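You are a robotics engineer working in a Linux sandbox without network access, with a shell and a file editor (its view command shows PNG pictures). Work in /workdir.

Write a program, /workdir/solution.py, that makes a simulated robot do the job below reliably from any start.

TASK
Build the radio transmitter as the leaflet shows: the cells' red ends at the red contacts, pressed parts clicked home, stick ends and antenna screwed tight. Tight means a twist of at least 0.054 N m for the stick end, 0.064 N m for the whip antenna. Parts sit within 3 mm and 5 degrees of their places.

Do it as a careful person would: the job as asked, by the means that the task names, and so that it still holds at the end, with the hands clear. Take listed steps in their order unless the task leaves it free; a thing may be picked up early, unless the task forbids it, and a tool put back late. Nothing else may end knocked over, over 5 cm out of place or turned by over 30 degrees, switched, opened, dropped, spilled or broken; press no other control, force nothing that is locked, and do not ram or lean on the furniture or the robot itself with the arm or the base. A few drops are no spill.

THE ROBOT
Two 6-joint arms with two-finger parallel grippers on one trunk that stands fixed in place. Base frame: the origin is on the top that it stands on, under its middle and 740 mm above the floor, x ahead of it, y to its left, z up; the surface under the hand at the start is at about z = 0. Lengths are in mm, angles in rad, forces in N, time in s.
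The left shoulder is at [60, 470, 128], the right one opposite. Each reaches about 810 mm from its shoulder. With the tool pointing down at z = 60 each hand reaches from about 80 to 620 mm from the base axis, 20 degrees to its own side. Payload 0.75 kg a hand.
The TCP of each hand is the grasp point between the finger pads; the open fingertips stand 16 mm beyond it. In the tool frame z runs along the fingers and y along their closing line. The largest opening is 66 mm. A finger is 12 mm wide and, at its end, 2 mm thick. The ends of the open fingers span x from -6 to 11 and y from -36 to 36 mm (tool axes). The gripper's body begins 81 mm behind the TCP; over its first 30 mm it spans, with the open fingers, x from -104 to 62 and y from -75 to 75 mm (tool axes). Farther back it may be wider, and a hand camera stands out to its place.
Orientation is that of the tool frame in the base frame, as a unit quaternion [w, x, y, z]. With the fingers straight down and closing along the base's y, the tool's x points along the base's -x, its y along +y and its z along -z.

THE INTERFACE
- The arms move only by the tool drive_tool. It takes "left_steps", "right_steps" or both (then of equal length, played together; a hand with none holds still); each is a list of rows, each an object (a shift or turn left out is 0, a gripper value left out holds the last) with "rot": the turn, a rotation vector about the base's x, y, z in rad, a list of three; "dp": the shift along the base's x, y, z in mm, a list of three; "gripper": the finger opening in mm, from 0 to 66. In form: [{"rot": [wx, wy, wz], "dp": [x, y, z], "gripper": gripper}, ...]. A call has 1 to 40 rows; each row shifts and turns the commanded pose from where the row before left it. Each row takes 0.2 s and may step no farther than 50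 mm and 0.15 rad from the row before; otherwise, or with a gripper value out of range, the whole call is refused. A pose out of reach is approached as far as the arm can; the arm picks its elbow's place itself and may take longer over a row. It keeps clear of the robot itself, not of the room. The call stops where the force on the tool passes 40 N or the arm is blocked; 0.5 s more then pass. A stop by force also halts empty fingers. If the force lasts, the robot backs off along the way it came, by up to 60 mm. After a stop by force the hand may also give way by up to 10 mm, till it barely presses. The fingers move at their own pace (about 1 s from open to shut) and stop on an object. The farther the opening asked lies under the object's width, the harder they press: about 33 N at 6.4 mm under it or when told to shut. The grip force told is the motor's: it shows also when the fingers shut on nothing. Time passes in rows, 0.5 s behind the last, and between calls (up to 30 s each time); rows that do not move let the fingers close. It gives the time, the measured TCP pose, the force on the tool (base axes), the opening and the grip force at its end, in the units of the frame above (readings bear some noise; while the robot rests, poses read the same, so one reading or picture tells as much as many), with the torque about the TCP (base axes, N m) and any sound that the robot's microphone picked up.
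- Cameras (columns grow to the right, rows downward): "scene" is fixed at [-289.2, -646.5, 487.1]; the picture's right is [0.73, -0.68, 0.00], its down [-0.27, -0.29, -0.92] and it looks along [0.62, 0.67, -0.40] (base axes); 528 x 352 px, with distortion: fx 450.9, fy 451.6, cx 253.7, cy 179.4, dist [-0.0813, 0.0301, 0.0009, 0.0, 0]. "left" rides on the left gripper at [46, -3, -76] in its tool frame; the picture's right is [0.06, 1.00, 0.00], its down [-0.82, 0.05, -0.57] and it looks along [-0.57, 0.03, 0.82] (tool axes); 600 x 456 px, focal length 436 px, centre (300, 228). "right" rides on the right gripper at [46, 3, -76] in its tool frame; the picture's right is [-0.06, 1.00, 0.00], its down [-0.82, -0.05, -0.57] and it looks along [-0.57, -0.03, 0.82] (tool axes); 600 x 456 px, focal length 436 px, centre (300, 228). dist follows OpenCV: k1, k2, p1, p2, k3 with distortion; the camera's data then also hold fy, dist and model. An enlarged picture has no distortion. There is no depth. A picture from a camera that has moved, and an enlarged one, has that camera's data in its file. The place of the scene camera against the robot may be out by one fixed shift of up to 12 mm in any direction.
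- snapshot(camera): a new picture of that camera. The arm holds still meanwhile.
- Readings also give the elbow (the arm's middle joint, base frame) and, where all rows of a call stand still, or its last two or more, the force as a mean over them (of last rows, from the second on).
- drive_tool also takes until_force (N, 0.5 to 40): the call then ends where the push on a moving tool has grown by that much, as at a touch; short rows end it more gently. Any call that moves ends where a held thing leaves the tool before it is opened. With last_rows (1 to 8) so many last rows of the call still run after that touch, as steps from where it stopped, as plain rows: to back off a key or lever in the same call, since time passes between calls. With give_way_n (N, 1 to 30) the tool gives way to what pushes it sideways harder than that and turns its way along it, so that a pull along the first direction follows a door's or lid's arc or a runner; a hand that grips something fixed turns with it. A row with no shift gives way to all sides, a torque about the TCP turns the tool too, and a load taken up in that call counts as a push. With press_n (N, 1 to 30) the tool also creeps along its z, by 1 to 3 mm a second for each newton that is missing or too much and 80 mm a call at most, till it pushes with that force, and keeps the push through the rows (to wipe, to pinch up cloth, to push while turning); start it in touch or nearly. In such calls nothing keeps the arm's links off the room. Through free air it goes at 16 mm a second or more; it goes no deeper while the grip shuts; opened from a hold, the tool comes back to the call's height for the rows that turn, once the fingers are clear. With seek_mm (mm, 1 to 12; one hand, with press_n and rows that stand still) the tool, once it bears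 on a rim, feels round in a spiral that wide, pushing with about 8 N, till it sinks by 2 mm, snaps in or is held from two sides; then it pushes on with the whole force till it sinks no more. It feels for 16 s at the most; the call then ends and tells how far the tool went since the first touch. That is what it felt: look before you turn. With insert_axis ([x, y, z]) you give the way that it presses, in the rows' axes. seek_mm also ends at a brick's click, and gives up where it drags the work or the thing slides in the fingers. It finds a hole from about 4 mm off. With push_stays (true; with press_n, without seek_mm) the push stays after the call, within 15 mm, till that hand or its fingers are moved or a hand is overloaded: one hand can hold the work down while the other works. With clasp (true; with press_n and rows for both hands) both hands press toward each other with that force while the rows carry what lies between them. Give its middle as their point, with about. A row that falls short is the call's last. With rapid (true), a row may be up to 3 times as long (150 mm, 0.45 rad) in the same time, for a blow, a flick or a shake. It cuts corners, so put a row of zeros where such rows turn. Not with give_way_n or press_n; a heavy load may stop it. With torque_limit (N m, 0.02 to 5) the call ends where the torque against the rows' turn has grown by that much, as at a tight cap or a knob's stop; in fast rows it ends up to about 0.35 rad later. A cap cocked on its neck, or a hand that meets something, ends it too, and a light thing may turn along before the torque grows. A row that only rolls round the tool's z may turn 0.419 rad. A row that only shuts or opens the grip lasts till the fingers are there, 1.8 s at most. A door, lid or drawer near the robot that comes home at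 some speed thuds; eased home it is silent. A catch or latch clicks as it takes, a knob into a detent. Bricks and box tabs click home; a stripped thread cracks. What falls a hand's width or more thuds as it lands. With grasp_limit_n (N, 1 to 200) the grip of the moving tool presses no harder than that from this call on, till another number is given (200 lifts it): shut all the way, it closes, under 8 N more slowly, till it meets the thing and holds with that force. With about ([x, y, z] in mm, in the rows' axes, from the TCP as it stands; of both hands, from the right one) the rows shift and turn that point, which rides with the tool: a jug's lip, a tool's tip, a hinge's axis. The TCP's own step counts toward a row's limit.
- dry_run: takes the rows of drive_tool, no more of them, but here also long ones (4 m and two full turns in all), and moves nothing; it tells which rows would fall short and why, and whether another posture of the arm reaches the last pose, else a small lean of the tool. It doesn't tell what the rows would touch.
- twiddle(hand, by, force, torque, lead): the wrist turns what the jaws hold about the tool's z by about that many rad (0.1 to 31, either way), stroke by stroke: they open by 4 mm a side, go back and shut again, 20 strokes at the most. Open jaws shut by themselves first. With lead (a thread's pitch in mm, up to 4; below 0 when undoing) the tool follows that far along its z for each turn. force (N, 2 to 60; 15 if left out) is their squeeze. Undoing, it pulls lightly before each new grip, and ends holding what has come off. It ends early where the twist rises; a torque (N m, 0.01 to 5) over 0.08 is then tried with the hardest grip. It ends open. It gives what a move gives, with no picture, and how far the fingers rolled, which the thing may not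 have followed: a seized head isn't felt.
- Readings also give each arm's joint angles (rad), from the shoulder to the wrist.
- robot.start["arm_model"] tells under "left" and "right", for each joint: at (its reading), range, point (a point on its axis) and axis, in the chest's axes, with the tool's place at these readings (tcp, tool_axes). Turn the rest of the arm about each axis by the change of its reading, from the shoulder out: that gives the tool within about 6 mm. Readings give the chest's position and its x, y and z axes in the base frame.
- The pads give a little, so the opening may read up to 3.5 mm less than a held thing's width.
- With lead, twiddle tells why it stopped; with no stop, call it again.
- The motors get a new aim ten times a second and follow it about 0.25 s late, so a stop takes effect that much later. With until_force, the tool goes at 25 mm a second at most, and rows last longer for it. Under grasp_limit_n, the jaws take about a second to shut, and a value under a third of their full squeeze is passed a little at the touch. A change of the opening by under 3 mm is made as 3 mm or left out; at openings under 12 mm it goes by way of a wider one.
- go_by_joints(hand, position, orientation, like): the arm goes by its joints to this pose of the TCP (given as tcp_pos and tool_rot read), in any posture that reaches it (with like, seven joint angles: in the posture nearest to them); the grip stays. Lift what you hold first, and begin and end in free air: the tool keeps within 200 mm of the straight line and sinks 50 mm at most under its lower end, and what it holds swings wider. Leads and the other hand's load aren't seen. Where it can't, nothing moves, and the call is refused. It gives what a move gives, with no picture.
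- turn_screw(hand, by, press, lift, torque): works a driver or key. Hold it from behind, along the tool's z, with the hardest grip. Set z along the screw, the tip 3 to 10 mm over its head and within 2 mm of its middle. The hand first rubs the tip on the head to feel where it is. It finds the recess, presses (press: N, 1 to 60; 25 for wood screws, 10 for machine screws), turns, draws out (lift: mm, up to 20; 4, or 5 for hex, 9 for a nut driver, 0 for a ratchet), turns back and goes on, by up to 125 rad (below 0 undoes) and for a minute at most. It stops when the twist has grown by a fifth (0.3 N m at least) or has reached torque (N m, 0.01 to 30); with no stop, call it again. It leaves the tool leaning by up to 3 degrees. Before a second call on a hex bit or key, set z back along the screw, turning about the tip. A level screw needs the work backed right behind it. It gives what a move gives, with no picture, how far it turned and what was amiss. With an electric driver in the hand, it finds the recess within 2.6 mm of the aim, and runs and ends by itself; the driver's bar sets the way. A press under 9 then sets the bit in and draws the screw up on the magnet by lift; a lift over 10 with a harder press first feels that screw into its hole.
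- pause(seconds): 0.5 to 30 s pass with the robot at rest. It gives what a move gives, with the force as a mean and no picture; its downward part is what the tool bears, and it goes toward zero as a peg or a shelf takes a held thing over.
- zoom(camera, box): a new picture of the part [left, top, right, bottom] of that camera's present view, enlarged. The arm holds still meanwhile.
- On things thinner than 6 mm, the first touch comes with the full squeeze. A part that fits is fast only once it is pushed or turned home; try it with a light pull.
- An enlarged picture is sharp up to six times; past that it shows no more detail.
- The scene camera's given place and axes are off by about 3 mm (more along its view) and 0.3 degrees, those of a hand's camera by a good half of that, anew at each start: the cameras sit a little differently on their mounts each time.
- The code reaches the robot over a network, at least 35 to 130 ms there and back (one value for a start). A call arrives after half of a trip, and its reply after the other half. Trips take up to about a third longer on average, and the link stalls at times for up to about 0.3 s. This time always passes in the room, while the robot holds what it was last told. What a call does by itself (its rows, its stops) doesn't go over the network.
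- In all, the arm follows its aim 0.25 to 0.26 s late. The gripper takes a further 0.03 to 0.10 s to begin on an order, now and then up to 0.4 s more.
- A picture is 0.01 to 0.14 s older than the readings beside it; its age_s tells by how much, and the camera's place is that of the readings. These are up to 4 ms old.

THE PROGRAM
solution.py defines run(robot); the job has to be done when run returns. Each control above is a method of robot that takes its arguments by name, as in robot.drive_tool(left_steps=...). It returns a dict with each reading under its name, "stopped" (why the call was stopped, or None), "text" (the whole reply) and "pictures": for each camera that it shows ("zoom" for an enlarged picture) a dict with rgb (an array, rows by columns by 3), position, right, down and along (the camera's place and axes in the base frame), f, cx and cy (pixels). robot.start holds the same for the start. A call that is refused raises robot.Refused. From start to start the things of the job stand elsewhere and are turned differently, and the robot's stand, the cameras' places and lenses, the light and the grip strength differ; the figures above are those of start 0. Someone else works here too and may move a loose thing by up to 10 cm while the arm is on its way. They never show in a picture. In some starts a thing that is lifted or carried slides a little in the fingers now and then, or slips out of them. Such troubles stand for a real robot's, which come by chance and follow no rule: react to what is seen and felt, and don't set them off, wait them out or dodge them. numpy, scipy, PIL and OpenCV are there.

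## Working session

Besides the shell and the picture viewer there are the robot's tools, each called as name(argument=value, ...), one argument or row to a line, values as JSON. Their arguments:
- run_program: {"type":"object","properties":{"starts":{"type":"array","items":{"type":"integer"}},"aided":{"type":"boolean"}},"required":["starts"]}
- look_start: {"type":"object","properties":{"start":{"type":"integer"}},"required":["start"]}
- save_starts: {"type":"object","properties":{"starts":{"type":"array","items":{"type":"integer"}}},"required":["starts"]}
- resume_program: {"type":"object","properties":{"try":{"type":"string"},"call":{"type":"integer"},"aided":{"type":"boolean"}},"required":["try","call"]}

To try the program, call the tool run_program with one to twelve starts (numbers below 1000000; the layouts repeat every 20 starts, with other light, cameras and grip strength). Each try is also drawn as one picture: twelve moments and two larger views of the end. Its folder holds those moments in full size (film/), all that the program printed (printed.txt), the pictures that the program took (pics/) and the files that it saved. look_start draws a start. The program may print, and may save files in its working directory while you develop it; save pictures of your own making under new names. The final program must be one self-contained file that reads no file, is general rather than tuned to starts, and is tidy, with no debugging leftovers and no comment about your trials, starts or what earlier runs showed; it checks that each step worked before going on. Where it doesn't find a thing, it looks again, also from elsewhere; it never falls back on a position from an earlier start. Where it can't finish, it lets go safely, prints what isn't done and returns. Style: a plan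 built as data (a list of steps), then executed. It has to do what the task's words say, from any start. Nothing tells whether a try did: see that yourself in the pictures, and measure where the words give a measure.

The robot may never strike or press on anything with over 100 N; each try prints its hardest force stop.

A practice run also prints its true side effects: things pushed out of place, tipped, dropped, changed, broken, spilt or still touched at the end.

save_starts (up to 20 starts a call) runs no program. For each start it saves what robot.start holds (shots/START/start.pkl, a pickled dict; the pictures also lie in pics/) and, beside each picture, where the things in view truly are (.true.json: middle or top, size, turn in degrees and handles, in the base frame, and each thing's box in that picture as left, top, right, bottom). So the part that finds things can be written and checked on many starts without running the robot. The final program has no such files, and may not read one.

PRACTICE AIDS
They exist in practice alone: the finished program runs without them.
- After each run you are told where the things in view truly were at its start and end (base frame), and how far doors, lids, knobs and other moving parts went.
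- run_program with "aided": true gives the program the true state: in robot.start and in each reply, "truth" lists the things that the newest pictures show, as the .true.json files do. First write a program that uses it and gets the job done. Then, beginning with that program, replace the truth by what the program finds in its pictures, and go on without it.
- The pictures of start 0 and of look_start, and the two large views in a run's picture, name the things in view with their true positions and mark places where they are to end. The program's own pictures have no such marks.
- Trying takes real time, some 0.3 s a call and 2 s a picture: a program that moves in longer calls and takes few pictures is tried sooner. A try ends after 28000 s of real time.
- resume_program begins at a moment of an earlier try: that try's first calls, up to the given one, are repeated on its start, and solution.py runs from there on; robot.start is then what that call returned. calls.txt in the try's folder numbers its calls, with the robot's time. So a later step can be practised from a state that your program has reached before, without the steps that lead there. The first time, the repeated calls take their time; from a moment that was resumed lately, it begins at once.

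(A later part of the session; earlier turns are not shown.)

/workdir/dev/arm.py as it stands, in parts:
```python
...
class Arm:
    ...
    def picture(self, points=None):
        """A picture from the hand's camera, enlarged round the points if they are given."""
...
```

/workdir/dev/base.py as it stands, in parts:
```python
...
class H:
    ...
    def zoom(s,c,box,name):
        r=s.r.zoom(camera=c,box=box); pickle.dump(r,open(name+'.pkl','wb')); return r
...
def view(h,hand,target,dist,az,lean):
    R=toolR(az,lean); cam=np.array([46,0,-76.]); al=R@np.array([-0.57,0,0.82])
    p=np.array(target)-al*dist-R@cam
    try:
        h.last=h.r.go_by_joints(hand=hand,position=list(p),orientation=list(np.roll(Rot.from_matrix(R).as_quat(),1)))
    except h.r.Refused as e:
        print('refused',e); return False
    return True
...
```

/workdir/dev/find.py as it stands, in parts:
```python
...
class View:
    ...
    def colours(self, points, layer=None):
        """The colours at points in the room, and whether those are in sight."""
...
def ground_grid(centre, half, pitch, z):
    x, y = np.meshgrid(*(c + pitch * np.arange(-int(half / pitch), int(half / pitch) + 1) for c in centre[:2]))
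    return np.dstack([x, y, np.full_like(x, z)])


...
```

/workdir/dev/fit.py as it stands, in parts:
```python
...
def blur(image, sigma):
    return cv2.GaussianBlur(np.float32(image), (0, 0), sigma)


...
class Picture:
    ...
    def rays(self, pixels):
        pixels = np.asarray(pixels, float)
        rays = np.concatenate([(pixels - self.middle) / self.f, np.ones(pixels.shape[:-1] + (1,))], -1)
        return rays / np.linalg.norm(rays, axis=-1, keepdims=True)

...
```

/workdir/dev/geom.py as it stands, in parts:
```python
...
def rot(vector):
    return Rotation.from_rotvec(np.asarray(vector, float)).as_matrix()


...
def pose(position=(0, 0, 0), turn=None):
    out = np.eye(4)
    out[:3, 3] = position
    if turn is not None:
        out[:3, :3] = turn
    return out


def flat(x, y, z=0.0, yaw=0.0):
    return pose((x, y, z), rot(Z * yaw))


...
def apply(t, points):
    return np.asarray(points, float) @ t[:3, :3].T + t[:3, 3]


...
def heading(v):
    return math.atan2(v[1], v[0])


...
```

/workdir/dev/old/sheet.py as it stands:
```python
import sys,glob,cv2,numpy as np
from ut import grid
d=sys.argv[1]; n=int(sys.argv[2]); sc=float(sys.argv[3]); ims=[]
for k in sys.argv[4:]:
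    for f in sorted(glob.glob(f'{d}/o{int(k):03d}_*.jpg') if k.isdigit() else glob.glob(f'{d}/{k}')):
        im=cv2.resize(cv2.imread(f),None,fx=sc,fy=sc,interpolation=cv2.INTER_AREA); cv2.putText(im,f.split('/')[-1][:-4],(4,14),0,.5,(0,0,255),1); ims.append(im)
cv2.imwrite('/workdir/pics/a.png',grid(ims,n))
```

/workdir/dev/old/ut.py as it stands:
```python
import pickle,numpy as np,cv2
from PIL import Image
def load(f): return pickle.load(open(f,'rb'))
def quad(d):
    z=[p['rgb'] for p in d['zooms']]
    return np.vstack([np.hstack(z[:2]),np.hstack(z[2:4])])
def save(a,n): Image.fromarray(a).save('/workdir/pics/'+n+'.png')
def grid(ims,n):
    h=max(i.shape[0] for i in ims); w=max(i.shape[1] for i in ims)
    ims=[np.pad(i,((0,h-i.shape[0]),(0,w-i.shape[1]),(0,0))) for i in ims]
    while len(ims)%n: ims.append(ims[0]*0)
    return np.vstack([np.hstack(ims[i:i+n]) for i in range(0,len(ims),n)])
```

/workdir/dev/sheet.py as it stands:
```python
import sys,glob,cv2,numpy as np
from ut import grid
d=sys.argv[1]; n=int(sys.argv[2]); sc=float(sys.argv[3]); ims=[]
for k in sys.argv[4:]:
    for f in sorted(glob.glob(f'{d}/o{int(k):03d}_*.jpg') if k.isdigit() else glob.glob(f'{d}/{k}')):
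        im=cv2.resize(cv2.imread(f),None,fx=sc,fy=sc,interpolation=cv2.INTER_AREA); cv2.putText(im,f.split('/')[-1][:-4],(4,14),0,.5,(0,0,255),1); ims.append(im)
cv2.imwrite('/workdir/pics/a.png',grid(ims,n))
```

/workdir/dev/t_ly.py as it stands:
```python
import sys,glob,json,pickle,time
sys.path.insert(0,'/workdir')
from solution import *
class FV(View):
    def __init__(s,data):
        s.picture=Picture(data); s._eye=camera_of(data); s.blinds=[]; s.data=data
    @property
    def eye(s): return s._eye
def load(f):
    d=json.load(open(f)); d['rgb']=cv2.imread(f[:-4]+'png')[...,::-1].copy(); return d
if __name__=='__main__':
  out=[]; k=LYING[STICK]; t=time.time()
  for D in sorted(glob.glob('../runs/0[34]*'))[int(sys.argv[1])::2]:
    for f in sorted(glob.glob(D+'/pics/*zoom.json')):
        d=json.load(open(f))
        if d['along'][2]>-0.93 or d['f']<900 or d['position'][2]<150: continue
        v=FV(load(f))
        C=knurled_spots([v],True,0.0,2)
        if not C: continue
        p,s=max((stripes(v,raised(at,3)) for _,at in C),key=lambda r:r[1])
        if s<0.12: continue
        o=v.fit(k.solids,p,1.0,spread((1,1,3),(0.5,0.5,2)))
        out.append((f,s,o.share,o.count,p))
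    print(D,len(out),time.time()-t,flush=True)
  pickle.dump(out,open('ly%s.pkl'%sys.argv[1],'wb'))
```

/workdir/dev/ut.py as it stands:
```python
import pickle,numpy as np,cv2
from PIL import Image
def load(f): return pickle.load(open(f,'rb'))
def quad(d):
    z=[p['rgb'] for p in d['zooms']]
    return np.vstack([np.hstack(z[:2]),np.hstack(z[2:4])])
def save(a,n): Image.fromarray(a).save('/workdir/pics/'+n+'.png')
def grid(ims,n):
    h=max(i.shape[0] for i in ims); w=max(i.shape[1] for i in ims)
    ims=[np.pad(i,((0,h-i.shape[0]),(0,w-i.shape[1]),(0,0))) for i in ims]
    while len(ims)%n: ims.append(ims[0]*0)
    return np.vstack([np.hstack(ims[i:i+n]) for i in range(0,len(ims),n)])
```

```bash
cd /workdir; for s in 61 62 66 78; do dev/S.sh 044_start$s | grep -v "^$" | grep "##\|!!" | cut -c1-2600; done
```

```text
## /workdir/runs/044_start61
second cell r216 c10 s183.2 MB 294: I(0.81 @203,-355,5) C(0.16/0.28) H(7. 7.|0.56) h0.73[-1.44, -0.47, -1.49, 0.22, 5.35, 1.0] !!second cell the cell has slid too far in the fingers!! {spot 0.73 [384. -450. 0.]} I(0.99 @384,-452,-4) C(0.28/0.35) H(7. 7.|0.88) h0.7 h0.69 P-0.84* set0.68(0.3,1°) 
second stick end r961 c44 s805.5 MB 339: I(0.5 @508,-215,3) I(0.33 @518,-160,3) I(0.12 @406,-305,3) I(0.12 @417,-194,3) I(0.55 @262,-39,32) I(0.6 @237,2,37) C(-0.51/-0.45) H(1.2 7.|0.23) !!second stick end the stick end has moved!! I(0.29 @509,-187,3) I(0.3 @511,-146,3) I(0.58 @262,-40,42) I(0.53 @209,-41,35) I(0.3 @271,-13,57) I(0.4 @256,-12,36) I(0.57 @300,-36,36) C(-0.8/-0.74) H(7. 1.2|0.31) !!second stick end the stick end has moved!! I(0.42 @514,-158,12) I(0.45 @486,-205,4) I(0.6 @262,-41,43) I(0.12 @293,15,36) I(0.48 @209,-41,36) I(0.55 @209,-39,36) I(0.51 @263,-38,35) I(0.42 @507,-178,3) I(0.75 @295,-176,4) C(0.31/0.36) H(7. 7.|0.62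) h0.8 h0.86 P0.52 set0.78(1.1,0°) set0.73(0.6,0°) 
## /workdir/runs/044_start62
second stick end r819 c36 s661.7 MB 339: I(0.84 @316,-166,3) {ends [0.073, 0.12] [316.63 -165.75 5.92] 5.41} {lean grasp -2.34 -0.12} {spot 0.67 [258. -288. 0.]} H(7. 7.|0.84) !!second stick end the fingers missed the stick end!! I(0.75 @317,-166,3) {ends [0.02, 0.124] [317.09 -165.9 5.23] 11.21} {lean grasp -6.67 -0.15} {spot 0.73 [312. -252. 0.]} H(7. 7.|0.79) !!second stick end the fingers missed the stick end!! I(0.77 @317,-167,3) {ends [0.02, 0.129] [317.37 -167.06 5.56] 11.42} {lean grasp -6.47 -0.15} {spot 0.73 [312. -252. 0.]} H(7. 7.|0.72) !!second stick end the fingers missed the stick end!! I(0.77 @318,-168,3) {ends [0.02, 0.119] [317.53 -168.4 5.66] 11.39} {lean grasp -6.53 -0.15} {spot 0.74 [312. -252. 0.]} H(7. 7.|0.76) !!second stick end the fingers missed the stick end!! I(0.75 @318,-170,3) {ends [0.02, 0.122] [317.51 -169.38 5.65] 11.35} {lean grasp -6.8 -0.15} {spot 0.74 [312. -252. 0.]} H(7. 7.|0.85) !!second stick end the fingers missed the stick end!! I(0.72 @317,-170,3) {ends [0.02, 0.121] [317.53 -170.3 5.37] 11.25} {lean grasp -6.89 -0.15} {spot 0.74 [312. -252. 0.]} H(7. 7.|0.68) !!second stick end the fingers missed the stick end!! 
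## /workdir/runs/044_start66
face plate r440 c20 s328.0 MB 314: I(0.97 @353,366,15) C(0.38/0.3) H(7. 7.|0.97) <left stopped in row 4 (left hand): the held thing left the tool; the commanded pose is now the measured o> !!face plate the face plate slipped out of the fingers!! I(0.98 @347,375,12) C(0.38/0.32) H(7. 7.|0.96) h0.78 h0.82 P0.5* set0.92(0.7,0°) 
second stick end r886 c38 s724.2 MB 338: I(0.88 @337,-254,3) {ends [0.076] [336.14 -253.71 4.87] 62.43} {lean grasp 16.0 0.18} {spot 0.72 [278.26 -257.46 9.85]} H(7. 7.|0.94) I(0.43 @275,-252,13) !!second stick end the stick end is not where it was put!! I(0.38 @274,-251,5) I(0.31 @376,-324,15) I(0.53 @380,-317,3) I(0.55 @201,-43,36) C(0.24/0.27) H(7. 7.|0.21) !!second stick end the stick end has moved!! I(0.38 @275,-251,10) I(0.07 @174,-442,3) I(0.35 @370,-319,10) I(0.54 @199,-44,37) I(0.55 @252,-42,37) I(0.62 @253,-40,38) I(0.54 @199,-43,36) I(0.16 @282,11,36) I(0.4 @275,-251,9) I(0.11 @226,-274,3) I(0.4 @376,-323,13) I(0.44 @198,-46,36) I(0.4 @259,-51,35) I(0.47 @251,-44,40) I(0.17 @282,11,36) I(0.45 @200,-46,37) I(0.37 @275,-251,6) I(0.37 @369,-319,8) I(0.26 @28,-5,3) I(0.43 @275,-251,13) I(0.1 @149,-402,3) !!second stick end the stick end is not to be seen!! I(0.38 @275,-251,6) I(0.27 @222,-278,3) I(0.03 @173,-473,3) I(0.58 @252,-41,40) I(0.5 @198,-44,36) I(0.16 @282,12,36) I(0.5 @253,-40,35) I(0.41 @205,-28,36) I(0.43 @275,-252,10) I(0.07 @148,-401,3) I(0.0 @171,-443,3) I(0.6 @253,-42,36) I(0.5 @198,-44,36) I(0.15 @282,12,36) I(0.29 @227,24,36) I(0.48 @253,-42,38) I(0.37 @275,-251,6) I(0.39 @275,-251,10) I(0.07 @152,-406,3) I(0.06 @172,-430,3) I(0.11 @174,-497,3) I(0.47 @369,-318,3) !!second stick end the stick end is not to be seen!! I(0.43 @275,-252,10) I(0.13 @174,-448,3) I(0.06 @151,-405,3) I(0.63 @253,-41,40)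 I(0.57 @199,-43,35) C(0.24/0.26) H(7. 7.|0.22) !!second stick end the stick end has moved!! I(0.42 @275,-251,10) I(0.0 @167,-442,3) I(0.07 @173,-437,3) I(0.53 @199,-43,37) I(0.56 @253,-41,39) I(0.17 @282,12,36) I(0.54 @252,-42,38) I(0.12 @221,10,36) I(0.39 @275,-252,10) I(0.01 @158,-422,3) I(0.11 @174,-448,3) I(0.45 @370,-319,3) I(0.58 @253,-42,36) I(0.56 @199,-45,36) C(-0.52/-0.49) H(7. 1.2|0.24) !!second stick end the stick end has moved!! 
## /workdir/runs/044_start78
first stick end r657 c30 s521.5 MB 338: I(0.81 @275,-211,3) {ends [0.039, 0.296] [274.9 -211.28 4.78] 128.85} {lean grasp -10.0 0.15} {spot 0.69 [384. -396. 0.]} H(7. 7.|0.9) I(0.91 @384,-397,0) {ends [0.381, 0.008] [383.51 -396.4 0.] -22.28} {lean grasp 16.0 0.18} {spot 0.75 [386.26 -426.54 9.85]} H(7. 7.|0.84) I(0.58 @384,-434,0) !!first stick end the stick end is not where it was put!! I(0.97 @308,-161,4) C(0.43/0.36) H(7. 7.|0.65) h0.88 h0.88 P1.32 set0.78(0.9,0°) <right stopped in row 8 (right hand): the torque grew by the amount asked; the commanded pose is now the m> <right stopped in row 3 (right hand): the torque grew by the amount asked; the commanded pose is now the m> set0.77(0.6,0°) 
second stick end r883 c40 s719.3 MB 338: I(0.54 @488,-175,3) I(0.61 @501,15,3) I(0.6 @484,-177,3) I(0.26 @461,-142,3) I(0.16 @280,12,36) I(0.54 @248,-39,33) I(0.32 @204,-24,36) I(0.52 @248,-40,35) I(0.46 @195,-39,36) I(0.53 @489,-176,3) I(0.41 @470,-142,15) I(0.56 @501,14,2) I(0.62 @484,-177,3) I(0.6 @384,-435,2) I(0.19 @451,-202,3) I(0.55 @249,-41,38) I(0.17 @281,12,36) I(0.54 @222,3,44) I(0.46 @193,-41,36) I(0.53 @249,-38,36) I(0.59 @489,-176,3) I(0.57 @501,14,3) I(0.54 @489,-177,3) I(0.31 @466,-139,3) I(0.13 @237,-273,3) I(0.37 @385,-318,6) I(0.41 @465,-157,3) I(0.59 @385,-434,2) !!second stick end the stick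 end is not to be seen!! I(0.54 @489,-175,3) I(0.57 @501,14,3) I(0.39 @465,-159,4) I(0.43 @506,-199,4) I(0.55 @249,-39,32) I(0.19 @225,20,36) I(0.66 @224,4,36) C(-0.51/-0.45) H(1.2 7.|0.26) !!second stick end the stick end has moved!! I(0.53 @487,-176,3) I(0.34 @480,34,3) I(0.58 @489,-178,3) I(0.51 @249,-39,32) I(0.2 @257,-17,54) I(0.55 @223,3,45) C(0.23/0.29) H(7. 7.|0.21) !!second stick end the stick end has moved!! I(0.54 @487,-176,2) I(0.58 @501,15,3) I(0.63 @484,-172,3) I(0.21 @461,-158,3) I(0.53 @249,-41,37) I(0.36 @256,-13,36) I(0.53 @249,-38,36) I(0.47 @194,-39,36) I(0.57 @224,4,36) C(-0.5/-0.45) H(1.2 7.|0.26) !!second stick end the stick end has moved!! I(0.62 @489,-175,3) I(0.22 @455,-164,3) I(0.42 @497,-122,7) I(0.62 @485,-176,3) I(0.54 @249,-41,37) I(0.33 @257,-13,36) I(0.44 @204,-24,44) I(0.51 @249,-38,37) I(0.49 @224,6,36) I(0.5 @488,-176,3) I(0.62 @501,14,3) I(0.38 @467,-138,3) I(0.18 @451,-184,12) I(0.63 @484,-177,3) I(0.4 @384,-318,17) I(0.53 @248,-39,39) I(0.17 @280,12,36) I(0.52 @286,-36,36) I(0.44 @227,27,36) I(0.51 @194,-39,36) I(0.56 @487,-176,3) I(0.28 @234,-278,5) I(0.24 @454,-180,3) I(0.41 @506,-199,3) I(0.43 @468,-140,3) I(0.3 @465,-140,4) I(0.34 @385,-318,5) I(0.65 @384,-434,2) C(0.3/0.36) H(7. 7.|0.73) h0.75 h0.68 P1.97 set0.74(0.3,0°) <right stopped in row 8 (right hand): the torque grew by the amount asked; the commanded pose is now the m> <right stopped in row 3 (right hand): the torque grew by the amount asked; the commanded pose is now the m> set0.76(0.6,0°) 
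```

```bash
cd /workdir/dev; P() { grep -A1 "^inspect stick.*$2" ../runs/$1/log.txt | grep " pic " | awk '{print $2}' | head -$3; }; python3 - <<E
import cv2,glob
from ut import grid
ims=[]
for d,ns in (('044_start66',"""$(P 044_start66 ' 27[45]\.[0-9 ]* -25' 3) $(P 044_start66 ' 25[23]\.[0-9 ]* -4' 2) $(P 044_start66 ' 199\.[0-9 ]* -4' 1)"""),('044_start78',"""$(P 044_start78 ' 38[45]\.[0-9 ]* -43' 3) $(P 044_start78 ' 48[4-9]\.[0-9 ]* -17' 2) $(P 044_start78 ' 22[34]\.[0-9 ]*   [0-9]' 1)"""),('044_start61',"""$(P 044_start61 ' 29[45]\.[0-9 ]* -17' 3) $(P 044_start61 ' 237\.[0-9 ]*   [0-9]' 1)""")):
    for n in ns.split():
        f=glob.glob('../runs/%s/o%03d_*'%(d,int(n)))[0]; im=cv2.resize(cv2.imread(f),None,fx=.6,fy=.6,interpolation=cv2.INTER_AREA); cv2.putText(im,d[-2:]+' '+n,(4,14),0,.5,(0,0,255),1); ims.append(im)
cv2.imwrite('../pics/a.png',grid(ims,4))
E
```

```text
(no output)
```

View /workdir/pics/a.png

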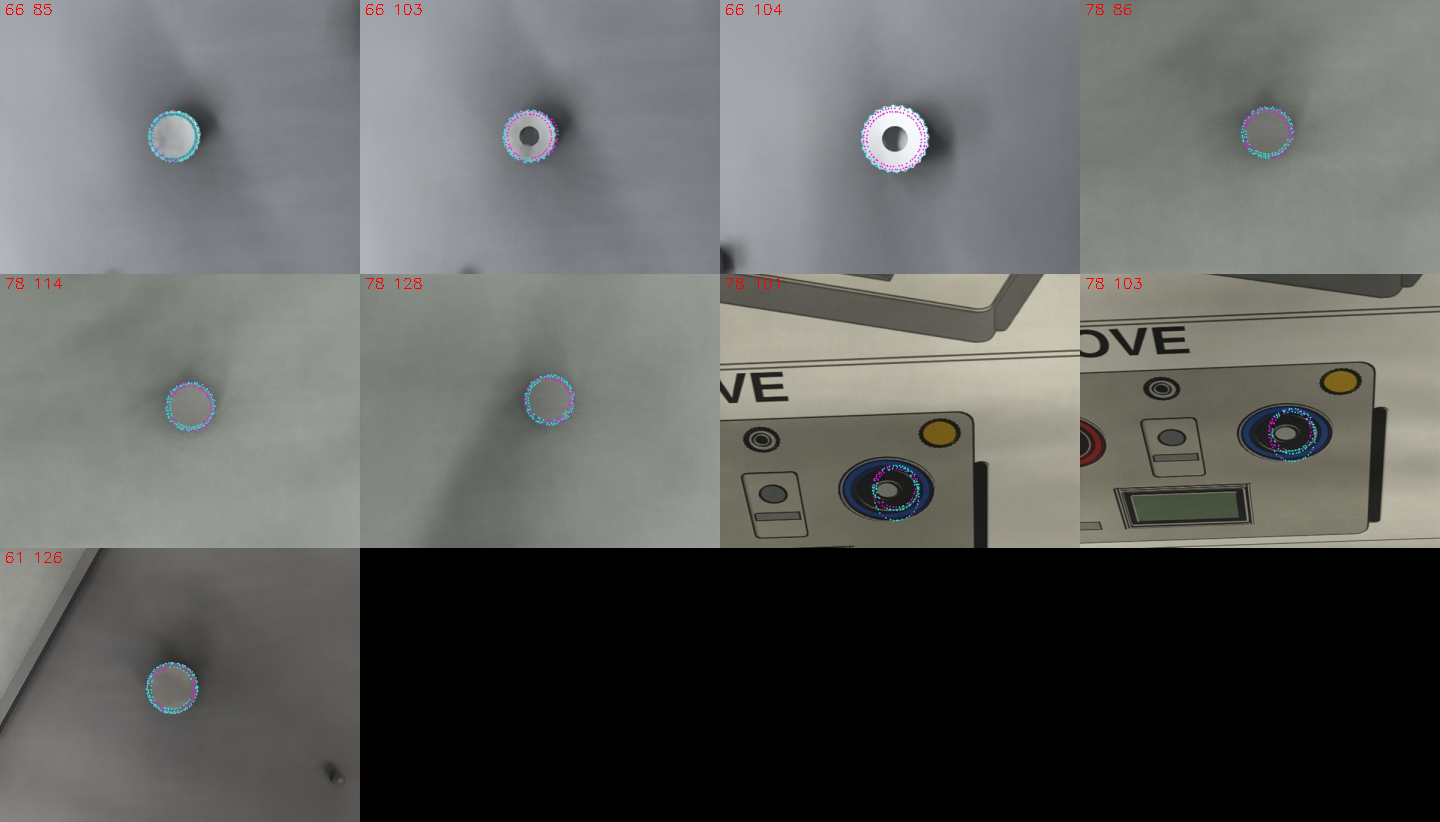

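```bash
cd /workdir/dev; awk '/===== second stick end/,0' ../runs/044_start62/log.txt | head -44 | cut -c1-200;  awk '/===== second stick end/,0' ../runs/044_start66/log.txt | head -24 | cut -c1-200; python3 sheet.py ../runs/044_start62 4 0.6 $(awk '/===== second stick end/,0' ../runs/044_start62/log.txt | grep " pic " | awk '{print $2}' | head -8) ../044_start66/o09[89]_* ../044_start66/o10[0-3]_*
```

```text
===== second stick end real 819 cpu 36 sim 661.7 MB 339
STATE 13 call 599
candidates 0.0 [(1.0, 0.0, array([ 508., -163.])), (0.89, 0.0, array([ 492., -151.])), (1.35, 6, array([ 318., -167.])), (1.17, 6, array([ 332., -165.]))]
inspect stick end 6 [ 318.02 -166.6     3.  ] [0.83 0.25 0.48 0.06 0.84 0.77 0.19 0.43 0.05 0.78] 0.84 100 [ 316.46 -166.05    3.  ] [0.   0.   5.41]
      pic 96
   painted [1.]
      pic 97
      pic 98
ends [0.073, 0.12] [ 316.63 -165.75    5.92] 5.41
lean grasp -2.34 -0.12
spot 0.67 [ 258. -288.    0.]
hover [7. 7.] 0.84 100 [ 0.31 -0.07  0.    0.    0.   -0.2 ] [ 316.93 -165.83    5.92] [  -0.     -0.   -174.81]
      pic 99
   down 15 [ 0.3   1.04  0.86  0.2  -0.24  0.1 ] [1.7 1.8 3.8] 0.7
   down 5 [-0.05  0.36 -0.12  0.14 -0.3   0.18] [0.  0.1 3. ] 0.0
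   down 0 [ 0.24  0.47  0.33  0.18 -0.34  0.23] [0.7 1.4 3.9] 0.7
gripped 13.9 12 [2.1 3.3 6. ]
TROUBLE second stick end the fingers missed the stick end
case? right 0.64 0.92 215 [254.67 -20.9    0.5 ] 179.4
candidates 0.0 [(0.92, 0.0, array([ 508., -163.])), (0.79, 0.0, array([ 353., -341.])), (1.29, 6, array([ 314., -167.]))]
inspect stick end 6 [ 314.36 -166.83    3.  ] [0.75 0.14 0.41 0.11 0.73 0.69 0.08 0.28 0.07 0.67] 0.75 100 [ 317.13 -165.59    3.  ] [ 0.    0.   11.21]
      pic 100
   painted [1.]
      pic 101
      pic 102
ends [0.02, 0.124] [ 317.09 -165.9     5.23] 11.21
lean grasp -6.67 -0.15
spot 0.73 [ 312. -252.    0.]
hover [7. 7.] 0.79 100 [-0.11  0.59  0.    0.    0.   -0.18] [ 316.98 -165.31    5.23] [  -0.     -0.   -168.98]
      pic 103
   down 15 [ 1.22  0.15  1.06 -0.06 -0.17  0.2 ] [1.4 1.4 3. ] 0.0
   down 5 [ 0.51 -0.53 -0.03 -0.03 -0.19  0.21] [1.  0.1 3.7] 0.6
   down 0 [ 0.26 -0.86 -0.18 -0.07 -0.2   0.26] [0.7 1.2 2.6] 0.0
gripped 13.6 12 [-0.3 -0.5  5.6]
TROUBLE second stick end the fingers missed the stick end
case? right 0.67 0.89 210 [254.68 -20.84   0.59] 179.37
candidates 0.0 [(0.96, 0.0, array([ 507., -162.])), (0.8, 0.0, array([ 491., -151.])), (1.34, 6, array([ 314., -168.]))]
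inspect stick end 6 [ 314.42 -167.95    3.  ] [0.76 0.44 0.41 0.1  0.77 0.7  0.38 0.33 0.07 0.71] 0.77 100 [ 317.36 -166.84    3.  ] [ 0.    0.   11.42]
      pic 104
   painted [1.]
      pic 105
      pic 106
ends [0.02, 0.129] [ 317.37 -167.06    5.56] 11.42
lean grasp -6.47 -0.15
===== second stick end real 886 cpu 38 sim 724.2 MB 338
STATE 13 call 647
candidates 0.0 [(1.05, 0.0, array([536., -10.])), (0.86, 0.0, array([515., -31.])), (1.15, 6, array([ 335., -253.]))]
inspect stick end 6 [ 335.46 -252.84    3.  ] [0.88 0.28 0.43 0.05 0.88 0.82 0.22 0.37 0.02 0.82] 0.88 100 [ 336.83 -253.89    3.  ] [ 0.    0.   62.43]
      pic 99
   painted [1.]
      pic 100
      pic 101
ends [0.076] [ 336.14 -253.71    4.87] 62.43
lean grasp 16.0 0.18
spot 0.72 [ 278.26 -257.46    9.85]
hover [7. 7.] 0.94 100 [ 0.89 -0.47  0.    0.    0.   -0.15] [ 337.02 -254.18    4.87] [ 0.    0.   62.28]
      pic 102
   down 15 [-1.6   1.32 -0.67 -0.08  0.03  0.63] [2.5 0.4 3.2] 0.0
   down 5 [ 0.4  -0.26 -0.09 -0.16  0.1   0.48] [ 2.1 -0.1  3.4] 0.0
   down 0 [ 0.43  0.15  0.41 -0.14  0.18  0.44] [1.4 0.4 3.6] 0.2
gripped 10.7 12 [0.4 0.6 1.4]
   down 14 [-0.06 -1.57  0.7   0.4   0.09 -0.26] [0.8 1.3 4. ] 0.5
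   down 9 [-0.12 -1.68 -1.23 -0.02  0.28 -0.27] [-1.  -3.3  2.6] 0.0
   SAID right stopped in row 3 (right hand): the force on the tool changed by as much as was asked; the commanded pose now lies on the row's line, as far along as t
set down [ 0.02 -1.61  7.58 -0.05  0.2  -0.21] [-0.9 -2.1  0.4] stopped in row 3 (right hand): the force on the tool changed by as much as was asked; the commanded pose now lies on the row's line, as 
inspect stick end 0.0 [ 275.95 -253.63    0.  ] [0.41 0.05 0.08 0.09 0.31 0.38 0.02 0.02 0.03 0.4  0.4  0.43] 0.43 61 [ 275.18 -251.69   12.91] [-0.34 -0.02 -0.13]
      pic 103
TROUBLE second stick end the stick end is not where it was put
```

View /workdir/pics/a.png

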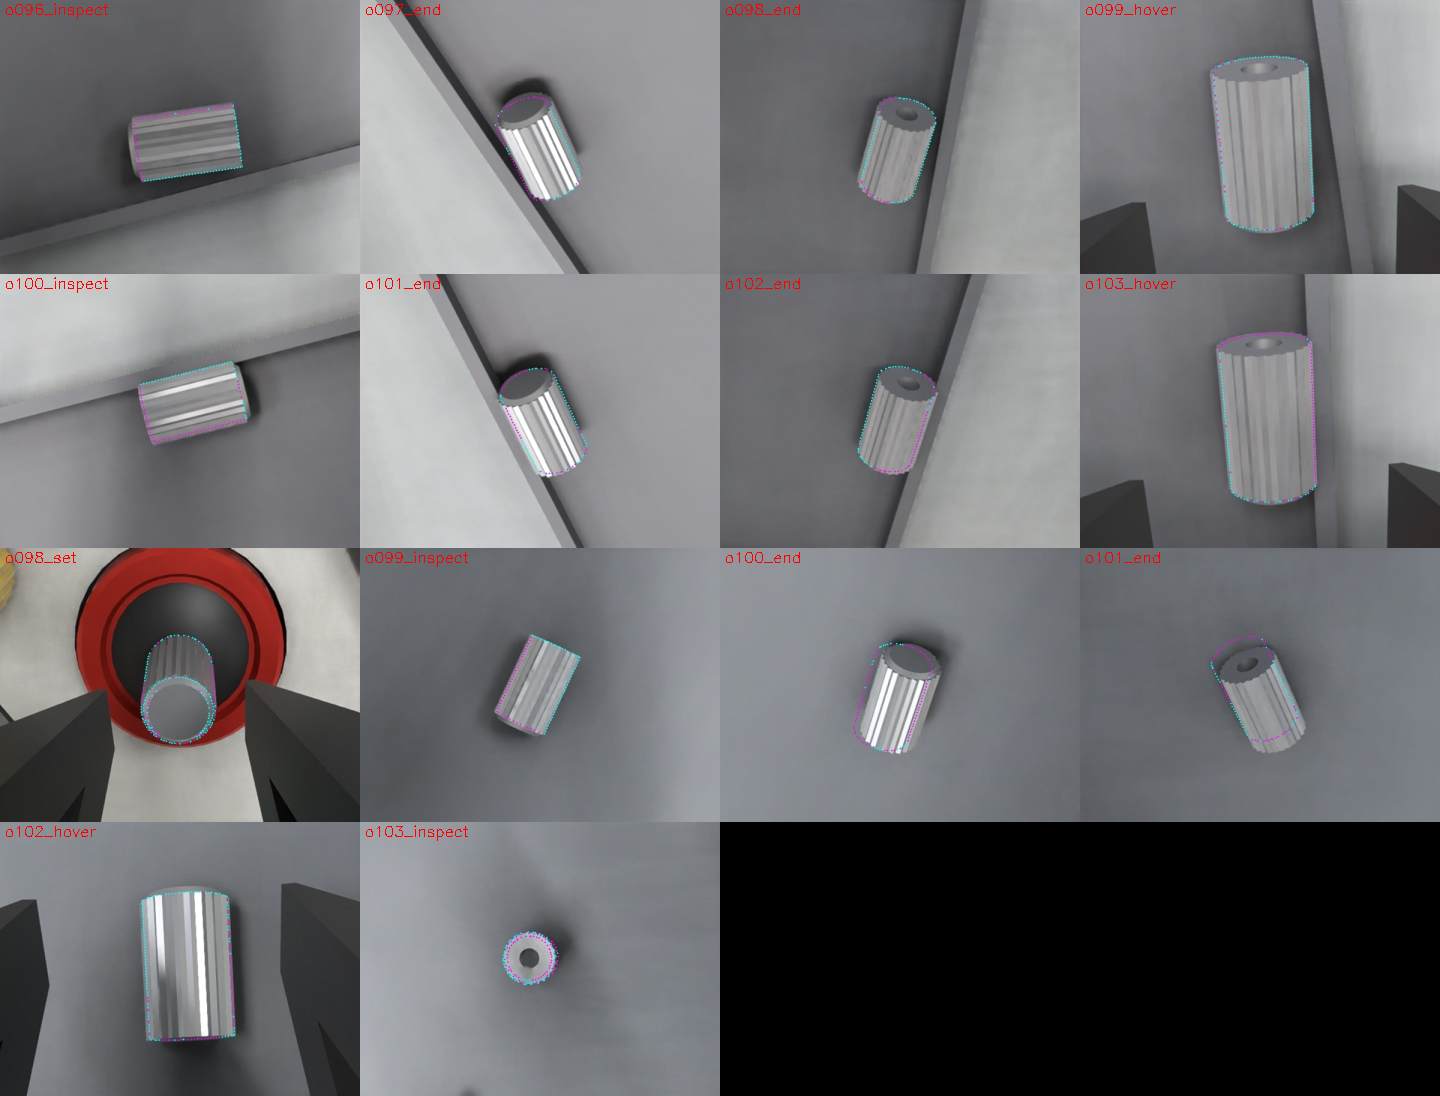

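```bash
cd /workdir/dev; cat > t_hole.py <<'E'
from t_ly import *
from ut import grid
def edge_run(light):
    slope = np.gradient(light, axis=1) + 1j * np.gradient(light, axis=0)
    return slope ** 2 / (np.abs(slope) ** 2 + (0.004 + 3 * np.median(np.abs(slope))) ** 2)
def hole(view, face, radius, reach):
    grid = ground_grid((0, 0), reach + 5, 0.2, 0.0)
    light = blur(np.log(view.colours(apply(face, grid), view.picture.raw)[0].mean(-1) + 12), 1.0)
    run = edge_run(light)
    points = ground_grid((0, 0), 5, 0.2, 0.0)[..., :2] @ (1, 1j)
    rim, plain = np.exp(-8 * (np.abs(points) - radius) ** 2), np.float32(np.abs(np.abs(points) - radius - 1.6) < 0.6)
    stamp = rim / rim.sum() * np.exp(2j * np.angle(points))
    score = cv2.filter2D(run.real, -1, stamp.real) + cv2.filter2D(run.imag, -1, stamp.imag) - cv2.filter2D(np.abs(run), -1, plain / plain.sum())
    s=score[25:-25, 25:-25]
    return float(s.max()), light, np.unravel_index(s.argmax(),s.shape)
if __name__=='__main__':
  R=[]
  for D in sorted(glob.glob('../runs/0[34]*')):
    for f in sorted(glob.glob(D+'/pics/*zoom.json')):
        d=json.load(open(f))
        if not(-0.9<d['along'][2]<-0.75) or d['f']<1500 or not 185<d['position'][2]<240 or d['position'][1]>-60: continue
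        v=FV(load(f)); r=v.eye[:3,:3]@v.picture.rays(v.picture.size/2); mid=v.eye[:3,3]+r*(9-v.eye[2,3])/r[2]
        az=heading(-r); face=flat(*mid,az)@pose((10,0,0),rot(Y*math.pi/2))
        s,l,k=hole(v,face,2.2,9); R.append((s,f,l,k))
  R.sort(key=lambda r:-r[0]); ims=[]
  for s,f,l,k in R:
    im=cv2.cvtColor(np.uint8(np.clip(np.exp(l)-12,0,255)),cv2.COLOR_GRAY2BGR); cv2.circle(im,(int(k[1])+25,int(k[0])+25),1,(0,0,255),-1); im=cv2.resize(im,(100,100),interpolation=cv2.INTER_AREA)
    cv2.putText(im,'%.2f'%s,(2,12),0,.45,(0,255,255),1); cv2.putText(im,f.split('/')[2].replace('_start','/'),(2,96),0,.35,(0,255,255),1); ims.append(im)
  cv2.imwrite('../pics/a.png',grid(ims,16)); print(len(ims))
E
python3 t_hole.py
```

```text
130
```

View /workdir/pics/a.png

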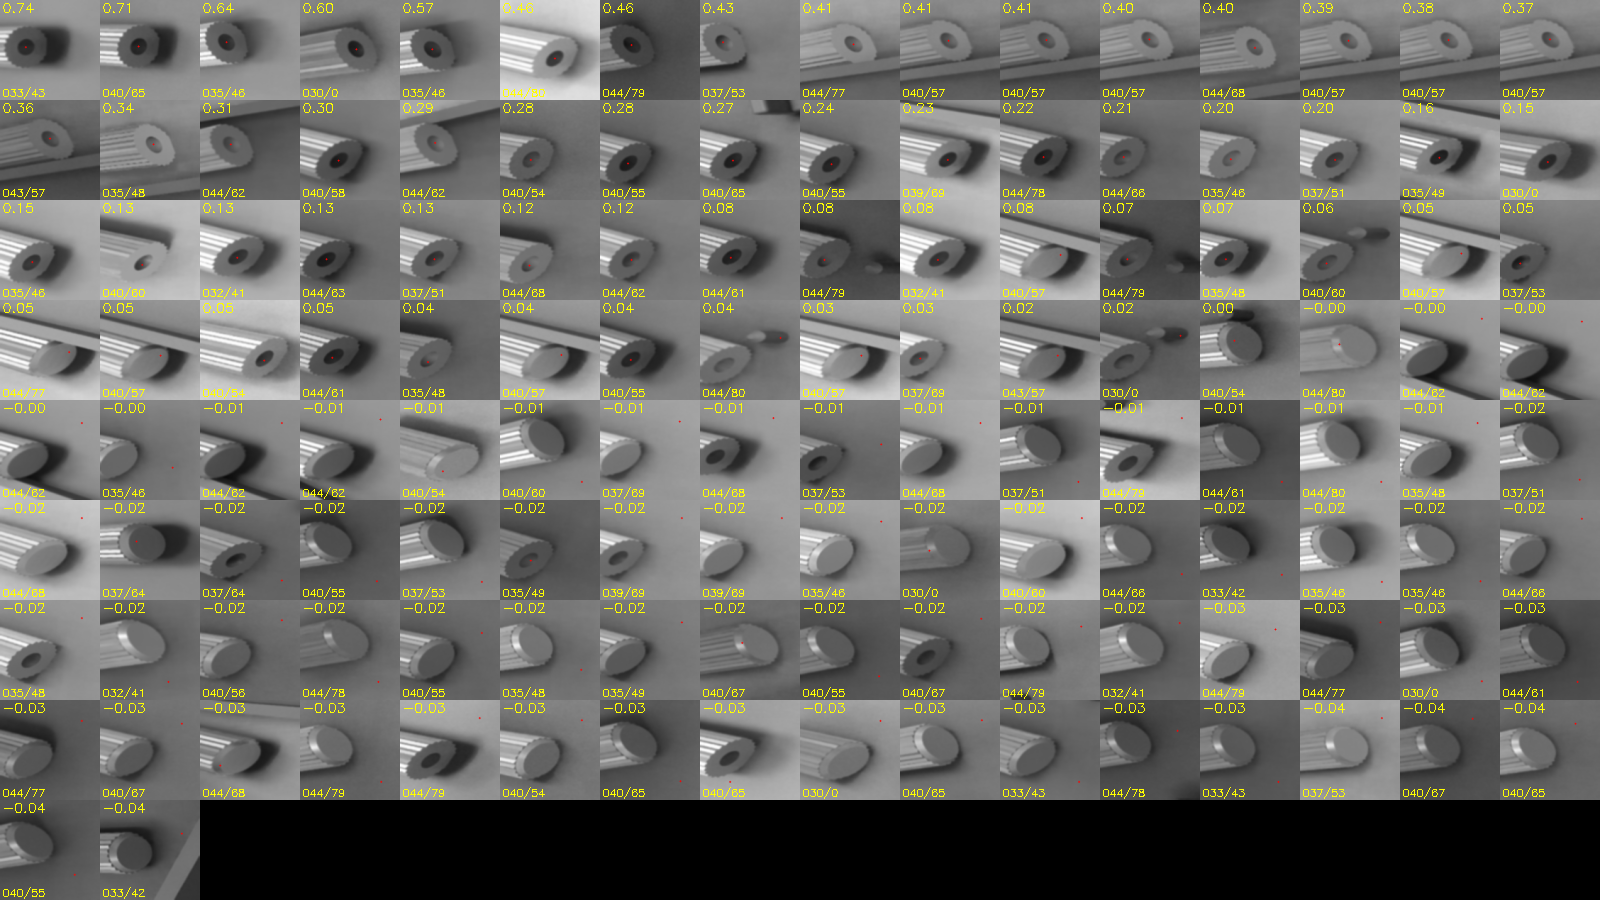

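```bash
cd /workdir/dev; sed -i 's/        s,l,k=hole(v,face,2.2,9); R.append((s,f,l,k))/        s,l,k=max((hole(v,flat(*mid,az+a)@pose((10,0,0),rot(Y*math.pi\/2)),2.2,9) for a in np.arange(-.6,.61,.15)),key=lambda r:r[0]); R.append((s,f,l,k))/' t_hole.py; python3 t_hole.py
```

```text
130
```

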